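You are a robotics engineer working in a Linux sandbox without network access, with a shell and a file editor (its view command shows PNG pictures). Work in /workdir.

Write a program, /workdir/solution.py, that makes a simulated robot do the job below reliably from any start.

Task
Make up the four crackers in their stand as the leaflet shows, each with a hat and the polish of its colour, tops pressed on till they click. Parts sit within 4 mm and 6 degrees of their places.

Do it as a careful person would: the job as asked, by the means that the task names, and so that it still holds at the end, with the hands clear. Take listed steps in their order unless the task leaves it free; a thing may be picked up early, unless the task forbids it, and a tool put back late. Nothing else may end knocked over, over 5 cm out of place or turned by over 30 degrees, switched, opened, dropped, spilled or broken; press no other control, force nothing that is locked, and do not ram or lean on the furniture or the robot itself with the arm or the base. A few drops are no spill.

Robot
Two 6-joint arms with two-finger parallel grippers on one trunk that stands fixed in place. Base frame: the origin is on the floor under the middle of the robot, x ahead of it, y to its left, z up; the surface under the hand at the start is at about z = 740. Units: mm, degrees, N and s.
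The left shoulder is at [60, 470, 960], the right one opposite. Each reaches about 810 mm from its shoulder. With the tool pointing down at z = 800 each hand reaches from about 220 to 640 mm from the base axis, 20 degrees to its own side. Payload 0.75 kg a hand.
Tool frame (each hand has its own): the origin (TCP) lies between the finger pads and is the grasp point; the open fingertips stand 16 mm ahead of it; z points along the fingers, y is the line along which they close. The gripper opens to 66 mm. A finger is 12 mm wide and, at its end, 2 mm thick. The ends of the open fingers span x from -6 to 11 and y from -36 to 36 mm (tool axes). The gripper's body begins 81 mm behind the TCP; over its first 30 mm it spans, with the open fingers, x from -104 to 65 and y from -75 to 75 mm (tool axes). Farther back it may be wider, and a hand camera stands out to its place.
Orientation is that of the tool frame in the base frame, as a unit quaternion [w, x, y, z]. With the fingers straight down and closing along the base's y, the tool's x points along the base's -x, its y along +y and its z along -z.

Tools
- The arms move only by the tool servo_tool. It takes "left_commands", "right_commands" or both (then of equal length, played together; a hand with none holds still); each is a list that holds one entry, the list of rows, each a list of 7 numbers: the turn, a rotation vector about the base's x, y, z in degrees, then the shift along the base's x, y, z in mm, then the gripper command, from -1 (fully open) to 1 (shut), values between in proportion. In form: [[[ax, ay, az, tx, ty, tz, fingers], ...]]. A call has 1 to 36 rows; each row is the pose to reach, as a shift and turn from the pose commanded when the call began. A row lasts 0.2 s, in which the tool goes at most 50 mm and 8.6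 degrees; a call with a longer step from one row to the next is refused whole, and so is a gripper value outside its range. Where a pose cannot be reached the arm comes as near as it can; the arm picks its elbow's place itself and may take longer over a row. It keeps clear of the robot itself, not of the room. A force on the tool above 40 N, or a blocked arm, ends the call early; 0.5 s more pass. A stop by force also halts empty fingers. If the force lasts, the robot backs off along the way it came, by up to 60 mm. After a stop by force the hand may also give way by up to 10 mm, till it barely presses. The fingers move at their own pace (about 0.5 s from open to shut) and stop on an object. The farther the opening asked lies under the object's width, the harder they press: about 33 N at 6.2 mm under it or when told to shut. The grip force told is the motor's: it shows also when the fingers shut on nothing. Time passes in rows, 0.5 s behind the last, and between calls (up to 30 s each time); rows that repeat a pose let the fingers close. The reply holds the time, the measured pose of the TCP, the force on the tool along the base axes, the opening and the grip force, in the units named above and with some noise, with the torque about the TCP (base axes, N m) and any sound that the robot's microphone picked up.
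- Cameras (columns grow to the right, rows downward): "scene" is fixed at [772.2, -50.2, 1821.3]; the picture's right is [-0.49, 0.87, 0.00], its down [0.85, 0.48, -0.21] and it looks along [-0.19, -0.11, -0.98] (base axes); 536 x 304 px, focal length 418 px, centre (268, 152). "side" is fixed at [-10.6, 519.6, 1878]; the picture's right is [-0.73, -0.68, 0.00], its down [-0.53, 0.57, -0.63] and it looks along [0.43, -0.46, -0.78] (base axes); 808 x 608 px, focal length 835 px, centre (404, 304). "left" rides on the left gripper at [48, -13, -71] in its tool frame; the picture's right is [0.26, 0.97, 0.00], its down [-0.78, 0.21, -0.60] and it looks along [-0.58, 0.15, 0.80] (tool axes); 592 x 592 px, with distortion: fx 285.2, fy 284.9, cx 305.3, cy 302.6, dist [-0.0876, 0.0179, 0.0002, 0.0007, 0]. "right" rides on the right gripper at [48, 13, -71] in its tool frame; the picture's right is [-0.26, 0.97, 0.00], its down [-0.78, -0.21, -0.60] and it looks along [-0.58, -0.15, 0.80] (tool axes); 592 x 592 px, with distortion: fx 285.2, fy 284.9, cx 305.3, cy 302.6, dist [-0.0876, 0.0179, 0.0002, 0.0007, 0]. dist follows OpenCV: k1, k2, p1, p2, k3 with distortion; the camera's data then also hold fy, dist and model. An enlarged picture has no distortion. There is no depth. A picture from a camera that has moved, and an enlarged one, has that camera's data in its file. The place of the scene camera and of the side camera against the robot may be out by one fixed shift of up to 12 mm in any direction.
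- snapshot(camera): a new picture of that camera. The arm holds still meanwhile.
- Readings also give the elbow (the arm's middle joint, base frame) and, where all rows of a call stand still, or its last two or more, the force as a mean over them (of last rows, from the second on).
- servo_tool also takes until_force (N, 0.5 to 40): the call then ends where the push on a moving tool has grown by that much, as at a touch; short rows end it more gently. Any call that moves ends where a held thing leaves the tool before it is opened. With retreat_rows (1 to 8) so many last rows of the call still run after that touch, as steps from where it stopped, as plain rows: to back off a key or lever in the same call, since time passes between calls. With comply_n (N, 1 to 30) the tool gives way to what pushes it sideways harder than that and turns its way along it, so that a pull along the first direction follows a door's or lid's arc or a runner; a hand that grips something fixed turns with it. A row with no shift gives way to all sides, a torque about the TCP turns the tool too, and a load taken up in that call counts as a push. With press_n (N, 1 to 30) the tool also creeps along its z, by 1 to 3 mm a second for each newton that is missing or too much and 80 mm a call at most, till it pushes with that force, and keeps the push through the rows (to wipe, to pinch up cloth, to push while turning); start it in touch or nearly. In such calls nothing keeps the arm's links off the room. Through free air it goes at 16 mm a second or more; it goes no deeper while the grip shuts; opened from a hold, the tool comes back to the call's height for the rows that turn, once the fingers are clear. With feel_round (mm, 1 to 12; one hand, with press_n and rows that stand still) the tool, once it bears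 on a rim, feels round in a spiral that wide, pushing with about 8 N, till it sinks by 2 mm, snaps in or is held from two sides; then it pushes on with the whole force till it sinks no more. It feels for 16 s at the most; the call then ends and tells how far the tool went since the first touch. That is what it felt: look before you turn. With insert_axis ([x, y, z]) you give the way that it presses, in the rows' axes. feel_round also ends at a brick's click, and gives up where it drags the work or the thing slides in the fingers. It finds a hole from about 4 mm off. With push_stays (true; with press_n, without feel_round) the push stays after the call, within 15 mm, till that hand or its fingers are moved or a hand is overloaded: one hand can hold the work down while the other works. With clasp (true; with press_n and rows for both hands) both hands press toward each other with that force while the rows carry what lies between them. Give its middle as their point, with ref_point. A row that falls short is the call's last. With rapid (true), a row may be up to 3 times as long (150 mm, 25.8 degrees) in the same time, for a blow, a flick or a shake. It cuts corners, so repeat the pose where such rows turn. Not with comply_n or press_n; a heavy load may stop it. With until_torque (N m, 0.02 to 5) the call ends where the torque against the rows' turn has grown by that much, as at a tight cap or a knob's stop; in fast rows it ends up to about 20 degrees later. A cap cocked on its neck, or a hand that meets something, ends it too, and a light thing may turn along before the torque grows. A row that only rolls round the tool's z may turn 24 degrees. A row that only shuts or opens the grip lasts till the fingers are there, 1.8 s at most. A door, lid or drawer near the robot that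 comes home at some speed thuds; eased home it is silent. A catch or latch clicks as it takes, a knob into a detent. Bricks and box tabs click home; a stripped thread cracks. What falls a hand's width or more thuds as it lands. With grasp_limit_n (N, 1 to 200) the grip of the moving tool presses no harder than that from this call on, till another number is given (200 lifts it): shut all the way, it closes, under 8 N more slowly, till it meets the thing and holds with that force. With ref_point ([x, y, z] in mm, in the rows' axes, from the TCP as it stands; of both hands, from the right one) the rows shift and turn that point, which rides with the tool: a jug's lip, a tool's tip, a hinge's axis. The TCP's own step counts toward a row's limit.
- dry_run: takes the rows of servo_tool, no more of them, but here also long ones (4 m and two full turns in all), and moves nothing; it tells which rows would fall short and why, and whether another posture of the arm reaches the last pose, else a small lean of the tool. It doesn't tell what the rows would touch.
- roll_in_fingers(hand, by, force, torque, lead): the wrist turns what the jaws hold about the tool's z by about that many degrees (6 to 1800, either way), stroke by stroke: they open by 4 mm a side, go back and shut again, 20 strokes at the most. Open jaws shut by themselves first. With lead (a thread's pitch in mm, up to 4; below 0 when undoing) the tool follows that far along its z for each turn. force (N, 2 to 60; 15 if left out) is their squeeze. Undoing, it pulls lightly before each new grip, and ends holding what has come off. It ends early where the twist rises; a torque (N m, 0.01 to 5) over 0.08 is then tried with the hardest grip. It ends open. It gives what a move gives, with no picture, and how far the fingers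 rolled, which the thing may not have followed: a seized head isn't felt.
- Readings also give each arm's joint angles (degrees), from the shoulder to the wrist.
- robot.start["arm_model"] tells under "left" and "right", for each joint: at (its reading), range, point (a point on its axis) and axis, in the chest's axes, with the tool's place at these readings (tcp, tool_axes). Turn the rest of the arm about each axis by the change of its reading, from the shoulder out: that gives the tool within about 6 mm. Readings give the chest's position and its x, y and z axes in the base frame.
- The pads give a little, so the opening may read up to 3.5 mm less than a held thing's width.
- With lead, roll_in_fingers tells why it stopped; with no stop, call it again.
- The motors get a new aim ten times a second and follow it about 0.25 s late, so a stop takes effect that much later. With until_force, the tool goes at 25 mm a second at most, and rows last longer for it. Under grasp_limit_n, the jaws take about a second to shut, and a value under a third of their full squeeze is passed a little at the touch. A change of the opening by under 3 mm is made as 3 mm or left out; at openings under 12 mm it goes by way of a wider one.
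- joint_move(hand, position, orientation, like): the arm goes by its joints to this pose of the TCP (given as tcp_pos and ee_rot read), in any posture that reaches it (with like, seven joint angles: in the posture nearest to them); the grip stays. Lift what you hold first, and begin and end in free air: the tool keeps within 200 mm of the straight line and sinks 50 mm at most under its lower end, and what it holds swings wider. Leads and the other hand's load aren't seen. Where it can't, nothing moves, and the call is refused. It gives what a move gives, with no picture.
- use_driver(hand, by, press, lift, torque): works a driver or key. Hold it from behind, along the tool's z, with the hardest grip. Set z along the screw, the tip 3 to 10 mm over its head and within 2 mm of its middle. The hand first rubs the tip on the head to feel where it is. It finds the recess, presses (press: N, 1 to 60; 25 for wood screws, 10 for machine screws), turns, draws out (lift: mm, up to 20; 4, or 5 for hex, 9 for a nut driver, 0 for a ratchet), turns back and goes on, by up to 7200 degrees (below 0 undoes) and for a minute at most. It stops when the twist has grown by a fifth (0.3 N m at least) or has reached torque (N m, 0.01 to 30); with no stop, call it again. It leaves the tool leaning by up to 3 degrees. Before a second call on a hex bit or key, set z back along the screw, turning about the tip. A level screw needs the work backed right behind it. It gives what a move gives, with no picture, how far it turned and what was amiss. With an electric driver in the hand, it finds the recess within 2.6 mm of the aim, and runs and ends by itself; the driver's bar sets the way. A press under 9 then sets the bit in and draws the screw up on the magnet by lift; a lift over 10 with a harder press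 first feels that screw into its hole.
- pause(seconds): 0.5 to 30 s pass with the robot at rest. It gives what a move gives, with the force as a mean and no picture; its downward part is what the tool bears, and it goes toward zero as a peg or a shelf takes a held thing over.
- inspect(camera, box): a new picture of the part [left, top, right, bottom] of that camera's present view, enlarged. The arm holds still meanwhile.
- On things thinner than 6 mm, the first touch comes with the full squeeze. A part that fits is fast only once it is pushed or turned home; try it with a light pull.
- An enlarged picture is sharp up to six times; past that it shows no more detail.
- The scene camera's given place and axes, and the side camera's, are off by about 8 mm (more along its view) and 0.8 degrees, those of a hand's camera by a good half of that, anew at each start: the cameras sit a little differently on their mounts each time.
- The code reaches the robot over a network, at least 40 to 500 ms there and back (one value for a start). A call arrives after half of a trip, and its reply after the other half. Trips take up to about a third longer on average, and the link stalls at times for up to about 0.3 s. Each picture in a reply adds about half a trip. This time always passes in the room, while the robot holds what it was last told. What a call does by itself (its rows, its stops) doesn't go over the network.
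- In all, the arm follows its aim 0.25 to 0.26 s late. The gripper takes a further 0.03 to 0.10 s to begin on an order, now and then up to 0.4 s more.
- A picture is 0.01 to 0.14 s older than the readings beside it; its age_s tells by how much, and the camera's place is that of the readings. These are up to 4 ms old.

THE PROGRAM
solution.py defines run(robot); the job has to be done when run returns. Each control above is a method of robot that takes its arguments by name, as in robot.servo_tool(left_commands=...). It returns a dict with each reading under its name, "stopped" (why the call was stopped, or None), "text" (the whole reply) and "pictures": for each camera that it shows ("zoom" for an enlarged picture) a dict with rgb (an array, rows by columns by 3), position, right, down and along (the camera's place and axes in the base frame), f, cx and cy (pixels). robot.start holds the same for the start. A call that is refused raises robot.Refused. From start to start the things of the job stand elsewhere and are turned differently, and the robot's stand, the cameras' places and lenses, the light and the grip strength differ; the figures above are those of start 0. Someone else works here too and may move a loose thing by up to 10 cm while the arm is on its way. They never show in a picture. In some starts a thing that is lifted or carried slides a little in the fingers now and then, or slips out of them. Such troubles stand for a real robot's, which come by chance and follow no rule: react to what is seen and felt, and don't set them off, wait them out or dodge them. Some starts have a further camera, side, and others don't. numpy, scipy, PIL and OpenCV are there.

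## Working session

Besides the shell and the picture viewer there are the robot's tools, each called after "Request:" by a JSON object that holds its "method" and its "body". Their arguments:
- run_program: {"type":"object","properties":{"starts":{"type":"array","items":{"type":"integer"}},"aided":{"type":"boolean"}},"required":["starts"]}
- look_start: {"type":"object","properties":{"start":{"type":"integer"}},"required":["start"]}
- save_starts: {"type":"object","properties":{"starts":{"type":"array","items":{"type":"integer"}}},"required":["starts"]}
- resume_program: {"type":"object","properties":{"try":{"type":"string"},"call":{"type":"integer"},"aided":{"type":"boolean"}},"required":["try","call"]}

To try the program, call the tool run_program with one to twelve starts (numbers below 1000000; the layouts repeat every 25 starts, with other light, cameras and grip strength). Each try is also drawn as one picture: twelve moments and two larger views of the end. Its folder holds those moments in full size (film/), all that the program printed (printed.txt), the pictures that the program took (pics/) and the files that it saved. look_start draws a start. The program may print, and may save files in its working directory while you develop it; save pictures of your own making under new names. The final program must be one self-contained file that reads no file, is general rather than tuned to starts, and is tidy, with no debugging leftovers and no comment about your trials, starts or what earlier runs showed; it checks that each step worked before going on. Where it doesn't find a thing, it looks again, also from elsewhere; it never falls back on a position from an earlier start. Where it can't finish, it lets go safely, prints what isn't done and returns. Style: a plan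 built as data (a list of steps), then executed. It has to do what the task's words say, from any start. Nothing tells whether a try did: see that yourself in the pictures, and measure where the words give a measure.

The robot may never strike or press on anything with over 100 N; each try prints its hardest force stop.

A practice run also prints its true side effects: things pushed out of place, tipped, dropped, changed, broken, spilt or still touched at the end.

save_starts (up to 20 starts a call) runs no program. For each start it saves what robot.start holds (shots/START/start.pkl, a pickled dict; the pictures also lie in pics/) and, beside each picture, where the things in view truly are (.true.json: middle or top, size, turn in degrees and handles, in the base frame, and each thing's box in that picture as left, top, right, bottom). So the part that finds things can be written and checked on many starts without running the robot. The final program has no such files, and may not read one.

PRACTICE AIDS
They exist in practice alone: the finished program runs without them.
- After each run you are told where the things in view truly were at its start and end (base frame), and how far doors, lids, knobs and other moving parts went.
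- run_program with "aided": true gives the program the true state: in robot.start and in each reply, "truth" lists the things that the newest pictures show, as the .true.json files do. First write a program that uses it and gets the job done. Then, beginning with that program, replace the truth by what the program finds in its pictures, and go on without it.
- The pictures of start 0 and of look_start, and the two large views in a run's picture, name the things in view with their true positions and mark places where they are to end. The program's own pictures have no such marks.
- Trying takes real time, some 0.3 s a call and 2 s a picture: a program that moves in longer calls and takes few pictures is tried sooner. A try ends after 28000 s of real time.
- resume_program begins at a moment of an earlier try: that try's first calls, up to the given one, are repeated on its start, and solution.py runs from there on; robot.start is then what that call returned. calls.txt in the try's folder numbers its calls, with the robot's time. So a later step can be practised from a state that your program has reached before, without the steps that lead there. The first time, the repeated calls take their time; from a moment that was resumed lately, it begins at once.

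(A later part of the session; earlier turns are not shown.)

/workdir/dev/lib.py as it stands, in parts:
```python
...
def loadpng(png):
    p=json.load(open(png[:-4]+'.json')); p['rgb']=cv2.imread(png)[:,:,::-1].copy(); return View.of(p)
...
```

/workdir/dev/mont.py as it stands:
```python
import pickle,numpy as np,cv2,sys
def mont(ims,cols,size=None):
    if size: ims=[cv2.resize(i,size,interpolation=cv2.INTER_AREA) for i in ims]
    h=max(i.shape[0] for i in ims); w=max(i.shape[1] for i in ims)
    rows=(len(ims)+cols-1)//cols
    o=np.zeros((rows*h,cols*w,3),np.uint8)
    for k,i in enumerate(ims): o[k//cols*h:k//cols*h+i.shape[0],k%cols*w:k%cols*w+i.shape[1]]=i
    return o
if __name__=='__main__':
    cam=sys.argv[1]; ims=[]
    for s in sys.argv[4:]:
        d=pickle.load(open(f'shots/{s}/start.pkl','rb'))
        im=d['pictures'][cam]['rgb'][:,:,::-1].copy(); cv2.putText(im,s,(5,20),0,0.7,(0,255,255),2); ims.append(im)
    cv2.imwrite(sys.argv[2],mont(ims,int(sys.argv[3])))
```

```bash
cd /workdir; cat dev/base0.py; cat dev/fing.py; cat dev/survey.txt | head -60
```

```text
import numpy as np, cv2, pickle, time, os, sys
from scipy.spatial.transform import Rotation as Rot
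np.set_printoptions(precision=1,suppress=True,linewidth=200)
def quatR(q): return Rot.from_quat([q[1],q[2],q[3],q[0]]).as_matrix()
def rv(R): return Rot.from_matrix(R).as_rotvec(degrees=True)
def vr(v): return Rot.from_rotvec(v,degrees=True).as_matrix()
R0=np.diag([-1.,1,-1])
def tool(az,tilt,flip=False):
    R=vr([0,0,az])@vr([0,-tilt,0])@R0
    return R@vr([0,0,180]) if flip else R
class A:
    def __init__(s,robot,h):
        s.r=robot; s.h=h; s.last=robot.start; s.p=np.array(robot.start[h+'_tcp_pos'],float); s.R=quatR(robot.start[h+'_ee_rot']); s.g=-1
    def meas(s): return np.array(s.last[s.h+'_tcp_pos']),quatR(s.last[s.h+'_ee_rot'])
    def rows(s,poses,**kw):
        rows=[[*rv(R@s.R.T),*(np.array(p)-s.p),s.g] for p,R in poses]
        s.last=s.r.servo_tool(**{s.h+'_commands':[[[float(x) for x in r] for r in rows]]},**kw)
        s.p,s.R=np.array(poses[-1][0],float),poses[-1][1]
        if s.last['stopped']: print('STOP',s.last['text'])
        return s.last
    def go(s,p,R=None,v=40,hold=0,**kw):
        R=s.R if R is None else R; p=np.array(p,float); w=rv(R@s.R.T)
        n=max(1,int(np.ceil(max(np.linalg.norm(p-s.p)/v,np.linalg.norm(w)/8))))
        ps=[(s.p+(p-s.p)*k/n,vr(w*k/n)@s.R) for k in range(1,n+1)]; ps+=[ps[-1]]*hold
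        for i in range(0,len(ps),36): s.rows(ps[i:i+36],**kw)
        return s.last
    def show(s,tag=''):
        p,R=s.meas(); print(tag,'t',s.last['clock'],'cmd',s.p,'err',p-s.p,rv(R@s.R.T),'F',s.last[s.h+'_force'],'q',s.last[s.h+'_joint angles'])
SIDE={'left':1,'right':-1}
UP,FORE,HAND=np.hypot(300,59.55),300.,200.
BEND=np.degrees(np.arctan2(59.55,300))
def Rx(a): return vr([a,0,0])
def Ry(a): return vr([0,a,0])
def Rz(a): return vr([0,0,a])
FL=np.array([[0,0,1.],[0,1,0],[-1,0,0]])   # tool axes in the last link's frame (x along the hand)
def shoulder(h): return np.array([60.,470*SIDE[h],960])
def chain(h,q):
    S=shoulder(h); R1=Rz(q[0]); E=S+R1@Ry(q[1]+BEND)@[0,0,UP]
    R3=R1@Ry(q[1]+q[2]-90); W=E+R3[:,0]*FORE
    R4=R3@Rx(q[3]); R5=R4@Ry(q[4]); R6=R5@Rx(q[5])
    P=W+R6[:,0]*HAND
    return P,R6@FL,np.array([S,S,E,W,W,W]),np.array([[0,0,1.],R1[:,1],R1[:,1],R3[:,0],R4[:,1],R5[:,0]])
def fk(h,q): return chain(h,q)[:2]
def jac(h,q):
    P,R,pts,ax=chain(h,q); return np.vstack([np.cross(ax,P-pts).T,ax.T])
def readq(r,h):
    q=np.array(r[h+'_joint angles'])[[0,1,3,4,5,6]]; s=-SIDE[h]; return q*[s,1,1,s,1,s]
def ik(h,p,R,near=None):
    W=np.array(p)-R[:,2]*HAND-shoulder(h); q0=np.degrees(np.arctan2(W[1],W[0])); r=np.hypot(W[0],W[1]); d=np.hypot(r,W[2])
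    c=(UP**2+d*d-FORE**2)/(2*UP*d)
    if abs(c)>1: return None
    q1=90-np.degrees(np.arctan2(W[2],r)+np.arccos(c))-BEND
    q2=np.degrees(np.arccos((d*d-UP**2-FORE**2)/(2*UP*FORE)))+BEND
    M=(Rz(q0)@Ry(q1+q2-90)).T@R@FL.T
    q4=np.degrees(np.arccos(np.clip(M[0,0],-1,1))); q3=np.degrees(np.arctan2(M[1,0],-M[2,0])); q5=np.degrees(np.arctan2(M[0,1],M[0,2]))
    a=np.array([q0,q1,q2,q3,q4,q5]); b=np.array([q0,q1,q2,(q3+360)%360-180,-q4,(q5+360)%360-180])
    if near is None: return a
    return a if np.abs(a-near).sum()<=np.abs(b-near).sum() else b
def jgo(a,q,step=4):
    h=a.h; q0=getattr(a,'q',None)
    if q0 is None or np.linalg.norm(fk(h,q0)[0]-a.p)>1: q0=ik(h,a.p,a.R)
    m=int(np.abs(q-q0).max()/step)+2; ps=[fk(h,q0+(q-q0)*k/m) for k in range(1,m+1)]
    for i in range(0,len(ps),36): a.rows(ps[i:i+36])
    a.q=np.array(q,float)
def zoom(robot,cam,pic,P,half):
    d=np.array(P)-pic['position']; z=d@pic['along']; u=pic['cx']+pic['f']*(d@pic['right'])/z; v=pic['cy']+pic['f']*(d@pic['down'])/z; r=half*pic['f']/z
    H,W=pic['rgb'].shape[:2]
    return robot.inspect(camera=cam,box=[int(max(0,u-r)),int(max(0,v-r)),int(min(W,u+r)),int(min(H,v+r))])
exec(open('/workdir/dev/lib.py').read())
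# finger corners (y = beyond half the opening)
V=dict(A=[2,0,16],B=[10,0,16],C=[-22,7,-40],B2=[10,1.5,16],F=[16,22,-36],D=[16,6,-36])
lines=[('A','B'),('A','C'),('B2','F')]
data=[]
for s in range(40):
    d=start(s)
    for h in('left','right'):
        v=View.of(d['pictures'][h]); data.append([v,readpose(d,h).inv@v.pose,np.zeros(6),h])
def pts(V):
    P=[];T=[]
    for sg in(1,-1):
        for a,b in lines:
            A,B=[np.array([V[k][0],sg*(33+V[k][1]),V[k][2]],float) for k in(a,b)]
            n=8 if b=='B' else 30; u=np.linspace(.12,.9,n); P.append(A+u[:,None]*(B-A)); T.append(np.tile(unit(B-A),(n,1)))
    return np.vstack(P),np.vstack(T)
free=[('A',0),('A',1),('B',1),('C',0),('C',1),('B2',0),('B2',1),('F',0),('F',1)]
def meas(v,uv,n,rng,inside):
    k=np.arange(-rng-2,rng+2.1); g=(uv[:,None]+n[:,None]*k[None,:,None]).astype(np.float32)
    pr=cv2.remap(v.image,g,None,cv2.INTER_LINEAR,borderMode=cv2.BORDER_REPLICATE).max(2)
    G=(pr[:,2:]-pr[:,:-2])*-inside[:,None]; dark=np.where(inside[:,None]>0,np.roll(pr,-3,1),np.roll(pr,3,1))[:,1:-1]<75
    sc=np.minimum(G,40)*dark*np.exp(-(k[1:-1]/rng)**2)*(G>=np.roll(G,1,1))*(G>=np.roll(G,-1,1)); j=np.clip(sc.argmax(1),1,len(k)-4); i=np.arange(len(j))
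    a,b,c=G[i,j-1],G[i,j],G[i,j+1]; return k[1:-1][j]+np.clip(.5*(a-c)/np.minimum(a-2*b+c,-1e-6),-.5,.5),np.clip(sc.max(1)/25,0,1)*v.holds(uv,4)
prior=np.array([3,3,3,.35,.35,.35])**-2.
for it,rng in enumerate([45,35,25,18,12,8,6,4,3,3,3]):
    H=np.eye(len(free))*.05; g=np.zeros(len(free)); keep=[]; R=[]
    P,T=pts(V); mid=np.c_[0*P[:,0],np.sign(P[:,1])*42,-20+0*P[:,0]]
    dP=[]
    for k,i in free:
        W={a:list(b) for a,b in V.items()}; W[k][i]+=.01; dP.append(pts(W)[0])
    for d in data:
        v,m,x,h=d; c=m.nudged(x); uv=v.project(c,P); t=unit(v.project(c,P+.1*T)-uv); n=np.c_[t[:,1],-t[:,0]]
        off,w=meas(v,uv,n,rng,np.sign(((v.project(c,mid)-uv)*n).sum(1))); w=w/(1+(off/(.35*rng))**2)
        Jc=np.stack([((v.project(c.nudged(e*.01),P)-uv)*n).sum(1)/.01 for e in np.eye(6)],1); Js=np.stack([((v.project(c,Q)-uv)*n).sum(1)/.01 for Q in dP],1)*(it>1)
        A=np.linalg.inv(Jc.T*w@Jc+np.diag(prior)); B=Jc.T*w@Js; b=Jc.T@(w*off)-prior*x
        H+=Js.T*w@Js-B.T@A@B; g+=Js.T@(w*off)-B.T@A@b; keep.append((A,B,b)); R.append(np.sqrt((w*off**2).sum()/w.sum()))
    y=np.linalg.solve(H,g)
    for (k,i),e in zip(free,y): V[k][i]+=e
    for d,(A,B,b) in zip(data,keep): d[2]=d[2]+A@(b-B@y)
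    print(rng,np.median(R).round(2),np.max(R).round(2))
print({k:np.round(v,2).tolist() for k,v in V.items()})
for h in('left','right'):
    Xs=np.array([d[2] for d in data if d[3]==h]); print(h,Xs.mean(0),Xs.std(0),np.abs(Xs).max(0))
ims=[]
for v,m,x,h in data[:6]:
    im=(255*(v.image/255)**.6).astype(np.uint8)[:,:,::-1].copy()
    for u in v.project(m.nudged(x),pts(V)[0]): cv2.circle(im,(int(u[0]+.5),int(u[1]+.5)),1,(0,255,255),-1)
    ims.append(im[150:])
cv2.imwrite('/workdir/dev/g1.png',mont(ims,3))
0 ['scene', 'right', 'left', 'side'] 16 scene [ 772.2  -50.2 1821.3] 417.6 L [345.9, 76.0, 1035.1] R [431.0, -333.3, 1000.4] [0.1, -0.1, 960.0]
     blue cracker base [367.0, -11.0, 791.0] [48.0, 48.0, 102.0] 173.0 0 [740.0, 842.0] 
     blue nail polish [635.0, -312.0, 773.0] [22.0, 22.0, 66.0] -41.0 0 [740.0, 806.0] 
     cracker stand [653.0, -80.0, 757.0] [330.0, 95.0, 34.0] 91.0 0 [740.0, 774.0] 
     gold cracker base [708.0, -387.0, 791.0] [48.0, 48.0, 102.0] 33.0 0 [740.0, 842.0] 
     gold cracker top [416.0, 157.0, 764.0] [48.0, 48.0, 118.0] 124.0 90 [740.0, 788.0] 
     gold nail polish [621.0, -377.0, 773.0] [22.0, 22.0, 66.0] 167.0 0 [740.0, 806.0] 
     green cracker base [639.0, 174.0, 791.0] [48.0, 48.0, 102.0] -54.0 0 [740.0, 842.0] 
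     green cracker top [407.0, -180.0, 764.0] [48.0, 48.0, 118.0] -121.0 90 [740.0, 788.0] 
     green nail polish [612.0, -420.0, 773.0] [22.0, 22.0, 66.0] 81.0 0 [740.0, 806.0] 
     red cracker base [499.0, -271.0, 791.0] [48.0, 48.0, 102.0] 93.0 0 [740.0, 842.0] 
     red cracker top [570.0, 271.0, 764.0] [48.0, 48.0, 118.0] -19.0 90 [740.0, 788.0] 
     red nail polish [535.0, 175.0, 773.0] [22.0, 22.0, 66.0] -16.0 0 [740.0, 806.0] 
     rolled paper hat [402.0, -360.0, 764.0] [32.0, 32.0, 48.0] -85.0 0 [740.0, 788.0] 
     rolled paper hat [479.0, -17.0, 764.0] [32.0, 32.0, 48.0] 17.0 0 [740.0, 788.0] 
     rolled paper hat [483.0, -484.0, 764.0] [32.0, 32.0, 48.0] -157.0 0 [740.0, 788.0] 
     rolled paper hat [541.0, -13.0, 764.0] [32.0, 32.0, 48.0] -7.0 0 [740.0, 788.0] 
1 ['scene', 'right', 'left', 'side'] 16 scene [ 170.6 -376.6 1782.8] 379.8 L [281.0, 72.6, 1050.0] R [449.1, -388.6, 1031.6] [0.0, 0.1, 960.0]
     blue cracker base [409.0, 192.0, 791.0] [48.0, 48.0, 102.0] 95.0 0 [740.0, 842.0] 
     blue nail polish [455.0, -153.0, 773.0] [22.0, 22.0, 66.0] -143.0 0 [740.0, 806.0] 
     cracker stand [572.0, -173.0, 757.0] [330.0, 95.0, 34.0] -89.0 0 [740.0, 774.0] 
     gold cracker base [411.0, -385.0, 791.0] [48.0, 48.0, 102.0] -136.0 0 [740.0, 842.0] 
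     gold cracker top [540.0, 118.0, 764.0] [48.0, 48.0, 118.0] 131.0 90 [740.0, 788.0] 
     gold nail polish [446.0, -240.0, 773.0] [22.0, 22.0, 66.0] -163.0 0 [740.0, 806.0] 
     green cracker base [688.0, -77.0, 791.0] [48.0, 48.0, 102.0] -6.0 0 [740.0, 842.0] 
     green cracker top [269.0, -243.0, 764.0] [48.0, 48.0, 118.0] 175.0 90 [740.0, 788.0] 
     green nail polish [443.0, 43.0, 773.0] [22.0, 22.0, 66.0] -134.0 0 [740.0, 806.0] 
     red cracker base [525.0, -443.0, 791.0] [48.0, 48.0, 102.0] -22.0 0 [740.0, 842.0] 
     red cracker top [667.0, 84.0, 764.0] [48.0, 48.0, 118.0] 128.0 90 [740.0, 788.0] 
     red nail polish [294.0, -154.0, 773.0] [22.0, 22.0, 66.0] 152.0 0 [740.0, 806.0] 
     rolled paper hat [315.0, 128.0, 764.0] [32.0, 32.0, 48.0] -111.0 0 [740.0, 788.0] 
     rolled paper hat [375.0, -12.0, 764.0] [32.0, 32.0, 48.0] -98.0 0 [740.0, 788.0] 
     rolled paper hat [447.0, -540.0, 764.0] [32.0, 32.0, 48.0] 42.0 0 [740.0, 788.0] 
     rolled paper hat [461.0, -52.0, 764.0] [32.0, 32.0, 48.0] -104.0 0 [740.0, 788.0] 
2 ['scene', 'right', 'left', 'side'] 16 scene [ 620.2   32.2 1835.2] 302.0 L [328.8, 133.0, 1058.6] R [341.4, -93.9, 1039.3] [0.1, -0.1, 960.1]
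     blue cracker base [392.0, 162.0, 791.0] [48.0, 48.0, 102.0] 169.0 0 [740.0, 842.0] 
     blue nail polish [464.0, -291.0, 773.0] [22.0, 22.0, 66.0] 85.0 0 [740.0, 806.0] 
     cracker stand [587.0, -76.0, 757.0] [330.0, 95.0, 34.0] -103.0 0 [740.0, 774.0] 
     gold cracker base [314.0, -142.0, 791.0] [48.0, 48.0, 102.0] -78.0 0 [740.0, 842.0] 
     gold cracker top [472.0, 340.0, 764.0] [48.0, 48.0, 118.0] -26.0 90 [740.0, 788.0] 
     gold nail polish [449.0, 47.0, 773.0] [22.0, 22.0, 66.0] -37.0 0 [740.0, 806.0] 
     green cracker base [696.0, 263.0, 791.0] [48.0, 48.0, 102.0] -14.0 0 [740.0, 842.0] 
     green cracker top [681.0, -377.0, 764.0] [48.0, 48.0, 118.0] -138.0 90 [740.0, 788.0] 
     green nail polish [292.0, -48.0, 773.0] [22.0, 22.0, 66.0] -127.0 0 [740.0, 806.0] 
     red cracker base [572.0, -306.0, 791.0] [48.0, 48.0, 102.0] -75.0 0 [740.0, 842.0] 
     red cracker top [553.0, 157.0, 764.0] [48.0, 48.0, 118.0] 180.0 90 [740.0, 788.0] 
     red nail polish [615.0, 263.0, 773.0] [22.0, 22.0, 66.0] -39.0 0 [740.0, 806.0] 
     rolled paper hat [358.0, -27.0, 764.0] [32.0, 32.0, 48.0] -89.0 0 [740.0, 788.0] 
     rolled paper hat [388.0, -90.0, 764.0] [32.0, 32.0, 48.0] 126.0 0 [740.0, 788.0] 
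     rolled paper hat [510.0, -426.0, 764.0] [32.0, 32.0, 48.0] -56.0 0 [740.0, 788.0] 
     rolled paper hat [587.0, 334.0, 764.0] [32.0, 32.0, 48.0] -70.0 0 [740.0, 788.0] 
3 ['scene', 'right', 'left', 'side'] 16 scene [ 113.9 -314.4 2175.5] 417.6 L [352.7, 21.9, 955.1] R [349.6, -322.7, 1032.0] [-0.0, 0.1, 960.0]
     blue cracker base [258.0, -15.0, 791.0] [48.0, 48.0, 102.0] -27.0 0 [740.0, 842.0] 
     blue nail polish [515.0, -296.0, 773.0] [22.0, 22.0, 66.0] -76.0 0 [740.0, 806.0] 
     cracker stand [609.0, -86.0, 757.0] [330.0, 95.0, 34.0] -109.0 0 [740.0, 774.0] 
     gold cracker base [334.0, -247.0, 791.0] [48.0, 48.0, 102.0] 149.0 0 [740.0, 842.0] 
     gold cracker top [407.0, 7.0, 764.0] [48.0, 48.0, 118.0] -91.0 90 [740.0, 788.0] 
     gold nail polish [448.0, -118.0, 773.0] [22.0, 22.0, 66.0] -77.0 0 [740.0, 806.0] 
     green cracker base [453.0, 324.0, 791.0] [48.0, 48.0, 102.0] 125.0 0 [740.0, 842.0] 
     green cracker top [403.0, -497.0, 764.0] [48.0, 48.0, 118.0] 159.0 90 [740.0, 788.0] 
```

View /workdir/start0/pics/000_side.png

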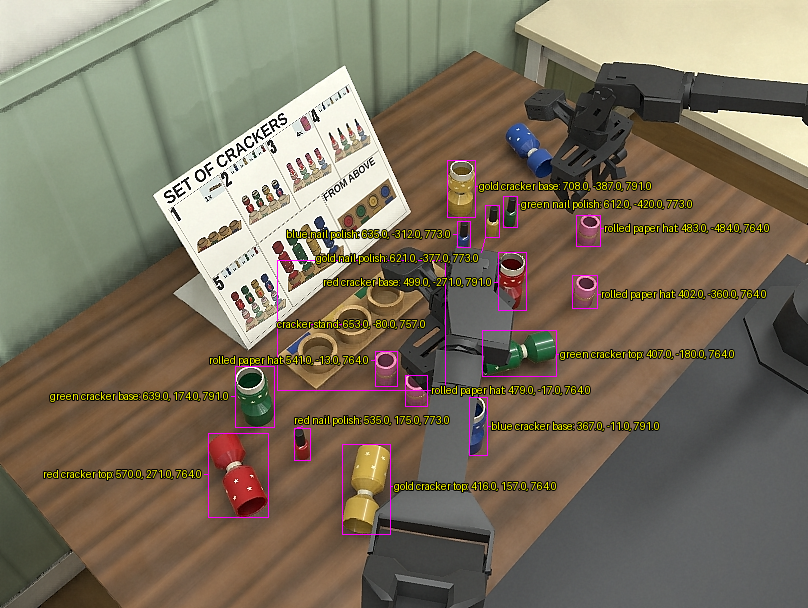

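```bash
cd /workdir; ls runs runs/007_start0 runs/007_start0/pics | head -80; cat dev/m.py; cat solution.py
```

```text
runs:
002_start1
004_start0
005_start0
005_start2
006_start0
006_start3
007_start0
007_start11
008_start2
009_start2

runs/007_start0:
calls.txt
film
film.png
log.pkl
pics
printed.txt
solution.py

runs/007_start0/pics:
000_left.json
000_left.png
000_right.json
000_right.png
000_scene.json
000_scene.png
000_side.json
000_side.png
006_scene.json
006_scene.png
010_left.json
010_left.png
015_left.json
015_left.png
019_left.json
019_left.png
023_left.json
023_left.png
027_left.json
027_left.png
031_left.json
031_left.png
035_left.json
035_left.png
039_left.json
039_left.png
043_left.json
043_left.png
047_left.json
047_left.png
051_left.json
051_left.png
055_left.json
055_left.png
059_left.json
059_left.png
063_left.json
063_left.png
067_left.json
067_left.png
071_left.json
071_left.png
077_right.json
077_right.png
081_right.json
081_right.png
084_right.json
084_right.png
088_right.json
088_right.png
091_right.json
091_right.png
095_right.json
095_right.png
098_right.json
098_right.png
102_right.json
102_right.png
import sys,cv2
sys.path.insert(0,'/workdir/dev')
from mont import mont
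out,cols=sys.argv[1],int(sys.argv[2]); fs=sys.argv[3:]
sc=1
if fs[0].startswith('x'): sc=float(fs[0][1:]); fs=fs[1:]
ims=[]
for f in fs:
    i=cv2.imread(f)
    if i is None: continue
    if sc!=1: i=cv2.resize(i,None,fx=sc,fy=sc,interpolation=cv2.INTER_AREA if sc<1 else cv2.INTER_CUBIC)
    cv2.putText(i,f.split('/')[-1][:-4],(3,14),0,0.5,(0,255,255),1); ims.append(i)
cv2.imwrite(out,mont(ims,cols))
import numpy as np, cv2, pickle, time, os, sys
from scipy.spatial.transform import Rotation as Rot
np.set_printoptions(precision=1,suppress=True,linewidth=200)
def quatR(q): return Rot.from_quat([q[1],q[2],q[3],q[0]]).as_matrix()
def rv(R): return Rot.from_matrix(R).as_rotvec(degrees=True)
def vr(v): return Rot.from_rotvec(v,degrees=True).as_matrix()
R0=np.diag([-1.,1,-1])
def tool(az,tilt,flip=False):
    R=vr([0,0,az])@vr([0,-tilt,0])@R0
    return R@vr([0,0,180]) if flip else R
class A:
    def __init__(s,robot,h):
        s.r=robot; s.h=h; s.last=robot.start; s.p=np.array(robot.start[h+'_tcp_pos'],float); s.R=quatR(robot.start[h+'_ee_rot']); s.g=-1
    def meas(s): return np.array(s.last[s.h+'_tcp_pos']),quatR(s.last[s.h+'_ee_rot'])
    def rows(s,poses,**kw):
        rows=[[*rv(R@s.R.T),*(np.array(p)-s.p),s.g] for p,R in poses]
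        s.last=s.r.servo_tool(**{s.h+'_commands':[[[float(x) for x in r] for r in rows]]},**kw)
        s.p,s.R=np.array(poses[-1][0],float),poses[-1][1]
        if s.last['stopped']: print('STOP',s.last['text'])
        return s.last
    def go(s,p,R=None,v=40,hold=0,**kw):
        R=s.R if R is None else R; p=np.array(p,float); w=rv(R@s.R.T)
        n=max(1,int(np.ceil(max(np.linalg.norm(p-s.p)/v,np.linalg.norm(w)/8))))
        ps=[(s.p+(p-s.p)*k/n,vr(w*k/n)@s.R) for k in range(1,n+1)]; ps+=[ps[-1]]*hold
        for i in range(0,len(ps),36): s.rows(ps[i:i+36],**kw)
        return s.last
    def show(s,tag=''):
        p,R=s.meas(); print(tag,'t',s.last['clock'],'cmd',s.p,'err',p-s.p,rv(R@s.R.T),'F',s.last[s.h+'_force'],'q',s.last[s.h+'_joint angles'])
SIDE={'left':1,'right':-1}
UP,FORE,HAND=np.hypot(300,59.55),300.,200.
BEND=np.degrees(np.arctan2(59.55,300))
def Rx(a): return vr([a,0,0])
def Ry(a): return vr([0,a,0])
def Rz(a): return vr([0,0,a])
FL=np.array([[0,0,1.],[0,1,0],[-1,0,0]])   # tool axes in the last link's frame (x along the hand)
def shoulder(h): return np.array([60.,470*SIDE[h],960])
def chain(h,q):
    S=shoulder(h); R1=Rz(q[0]); E=S+R1@Ry(q[1]+BEND)@[0,0,UP]
    R3=R1@Ry(q[1]+q[2]-90); W=E+R3[:,0]*FORE
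    R4=R3@Rx(q[3]); R5=R4@Ry(q[4]); R6=R5@Rx(q[5])
    P=W+R6[:,0]*HAND
    return P,R6@FL,np.array([S,S,E,W,W,W]),np.array([[0,0,1.],R1[:,1],R1[:,1],R3[:,0],R4[:,1],R5[:,0]])
def fk(h,q): return chain(h,q)[:2]
def jac(h,q):
    P,R,pts,ax=chain(h,q); return np.vstack([np.cross(ax,P-pts).T,ax.T])
def readq(r,h):
    q=np.array(r[h+'_joint angles'])[[0,1,3,4,5,6]]; s=-SIDE[h]; return q*[s,1,1,s,1,s]
def ik(h,p,R,near=None):
    W=np.array(p)-R[:,2]*HAND-shoulder(h); q0=np.degrees(np.arctan2(W[1],W[0])); r=np.hypot(W[0],W[1]); d=np.hypot(r,W[2])
    c=(UP**2+d*d-FORE**2)/(2*UP*d)
    if abs(c)>1: return None
    q1=90-np.degrees(np.arctan2(W[2],r)+np.arccos(c))-BEND
    q2=np.degrees(np.arccos((d*d-UP**2-FORE**2)/(2*UP*FORE)))+BEND
    M=(Rz(q0)@Ry(q1+q2-90)).T@R@FL.T
    q4=np.degrees(np.arccos(np.clip(M[0,0],-1,1))); q3=np.degrees(np.arctan2(M[1,0],-M[2,0])); q5=np.degrees(np.arctan2(M[0,1],M[0,2]))
    a=np.array([q0,q1,q2,q3,q4,q5]); b=np.array([q0,q1,q2,(q3+360)%360-180,-q4,(q5+360)%360-180])
    if near is None: return a
    return a if np.abs(a-near).sum()<=np.abs(b-near).sum() else b
def jgo(a,q,step=4):
    h=a.h; q0=getattr(a,'q',None)
    if q0 is None or np.linalg.norm(fk(h,q0)[0]-a.p)>1: q0=ik(h,a.p,a.R)
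    m=int(np.abs(q-q0).max()/step)+2; ps=[fk(h,q0+(q-q0)*k/m) for k in range(1,m+1)]
    for i in range(0,len(ps),36): a.rows(ps[i:i+36])
    a.q=np.array(q,float)
def zoom(robot,cam,pic,P,half):
    d=np.array(P)-pic['position']; z=d@pic['along']; u=pic['cx']+pic['f']*(d@pic['right'])/z; v=pic['cy']+pic['f']*(d@pic['down'])/z; r=half*pic['f']/z
    H,W=pic['rgb'].shape[:2]
    return robot.inspect(camera=cam,box=[int(max(0,u-r)),int(max(0,v-r)),int(min(W,u+r)),int(min(H,v+r))])
def run(robot):
    log=[]
    a=A(robot,'left'); b=A(robot,'right')
    b.go([330,-560,1050],tool(-15,10))
    q=ik('left',[620,60,1150],tool(-36,70)); jgo(a,q); a.show()
    a.g=1; jgo(a,q); print(a.last['text'])
    a.g=-1; q=q.copy(); q[5]+=90; jgo(a,q); print(a.last['text']); a.show()
    q=q.copy(); q[4]-=20;  jgo(a,q); print(a.last['text']); a.show()
    robot.pause(seconds=1)
    p,R=a.meas()
    log.append(zoom(robot,'scene',robot.start['pictures']['scene'],p-R[:,2]*110,150))
    log.append(zoom(robot,'scene',robot.start['pictures']['scene'],p-R[:,2]*35,70))
    log.append(robot.snapshot(camera='left'))
    pickle.dump(log,open('log.pkl','wb'))
```

```bash
cd /workdir; python dev/m.py dev/m1.png 4 x0.6 runs/007_start0/pics/0{10,15,19,23,27,31,35,39,43,47,51,55}_left.png; cat runs/007_start0/solution.py | tail -30
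```

```text
    a=np.array([q0,q1,q2,q3,q4,q5]); b=np.array([q0,q1,q2,(q3+360)%360-180,-q4,(q5+360)%360-180])
    if near is None: return a
    return a if np.abs(a-near).sum()<=np.abs(b-near).sum() else b
def run(robot):
    log=[]; rng=np.random.default_rng(int(abs(robot.start['left_tcp_pos'][0])*10))
    arms={h:A(robot,h) for h in SIDE}
    def park(h): arms[h].go([330,SIDE[h]*560,1050],tool(SIDE[h]*15,10))
    def snap(h,tag):
        r=robot.snapshot(camera=h); log.append((h,tag,arms[h].p.copy(),arms[h].R.copy(),r))
    for h in SIDE: arms[h].go(arms[h].p+[0,0,1060-arms[h].p[2]])
    for h in SIDE: park(h)
    log.append(('scene','',0,0,robot.snapshot(camera='scene')))
    for h in SIDE:
        a=arms[h]; n=0
        while n<16:
            p=np.array([rng.uniform(300,590),SIDE[h]*rng.uniform(-60,330),rng.uniform(905,960)])
            S=shoulder(h); az=np.degrees(np.arctan2(p[1]-S[1],p[0]-S[0])); tilt=rng.uniform(-15,45)
            R=tool(az+rng.uniform(-50,50)*(1 if tilt>15 else 2),tilt)
            q=ik(h,p,R)
            if q is None or q[1]>62 or q[2]<30 or q[4]<15 or q[4]>120 or abs(q[3])>80 or abs(q[5])>150: continue
            q0=ik(h,a.p,a.R); m=int(np.abs(q-q0).max()/4)+2
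            ps=[fk(h,q0+(q-q0)*k/m) for k in range(1,m+1)]
            if min(x[0][2] for x in ps)<900 or max(x[0][0] for x in ps)>620: continue
            try:
                for i in range(0,len(ps),36): a.rows(ps[i:i+36])
            except robot.Refused as e: print('refused',e); continue
            robot.pause(seconds=0.5)
            n+=1; snap(h,'pose')
        a.go(a.p+[0,0,80]); park(h)
    pickle.dump(log,open('log.pkl','wb'))
```

View /workdir/dev/m1.png

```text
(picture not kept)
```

```bash
cd /workdir
cat > dev/cols.py <<'E'
exec(open('/workdir/dev/lib.py').read())
# colour-class picture for a few hand pictures
PAL=np.array([[60,60,60],[0,0,255],[0,200,0],[0,220,255],[255,80,0],[200,100,255],[255,255,255],[0,0,0],[60,120,170]],np.uint8)
ims=[]
for f in sys.argv[1:]:
    v=loadpng(f); L=v.likeness; k=L.argmax(0)*(L.max(0)>.5)
    ims+= [v.image.astype(np.uint8)[:,:,::-1].copy(),PAL[k]]
cv2.imwrite('/workdir/dev/g1.png',mont(ims,4))
E
python dev/cols.py runs/007_start0/pics/0{15,39}_left.png $(ls runs/007_start11/pics/*_left.png | sed -n '3p;9p')
```

```text
(no output)
```

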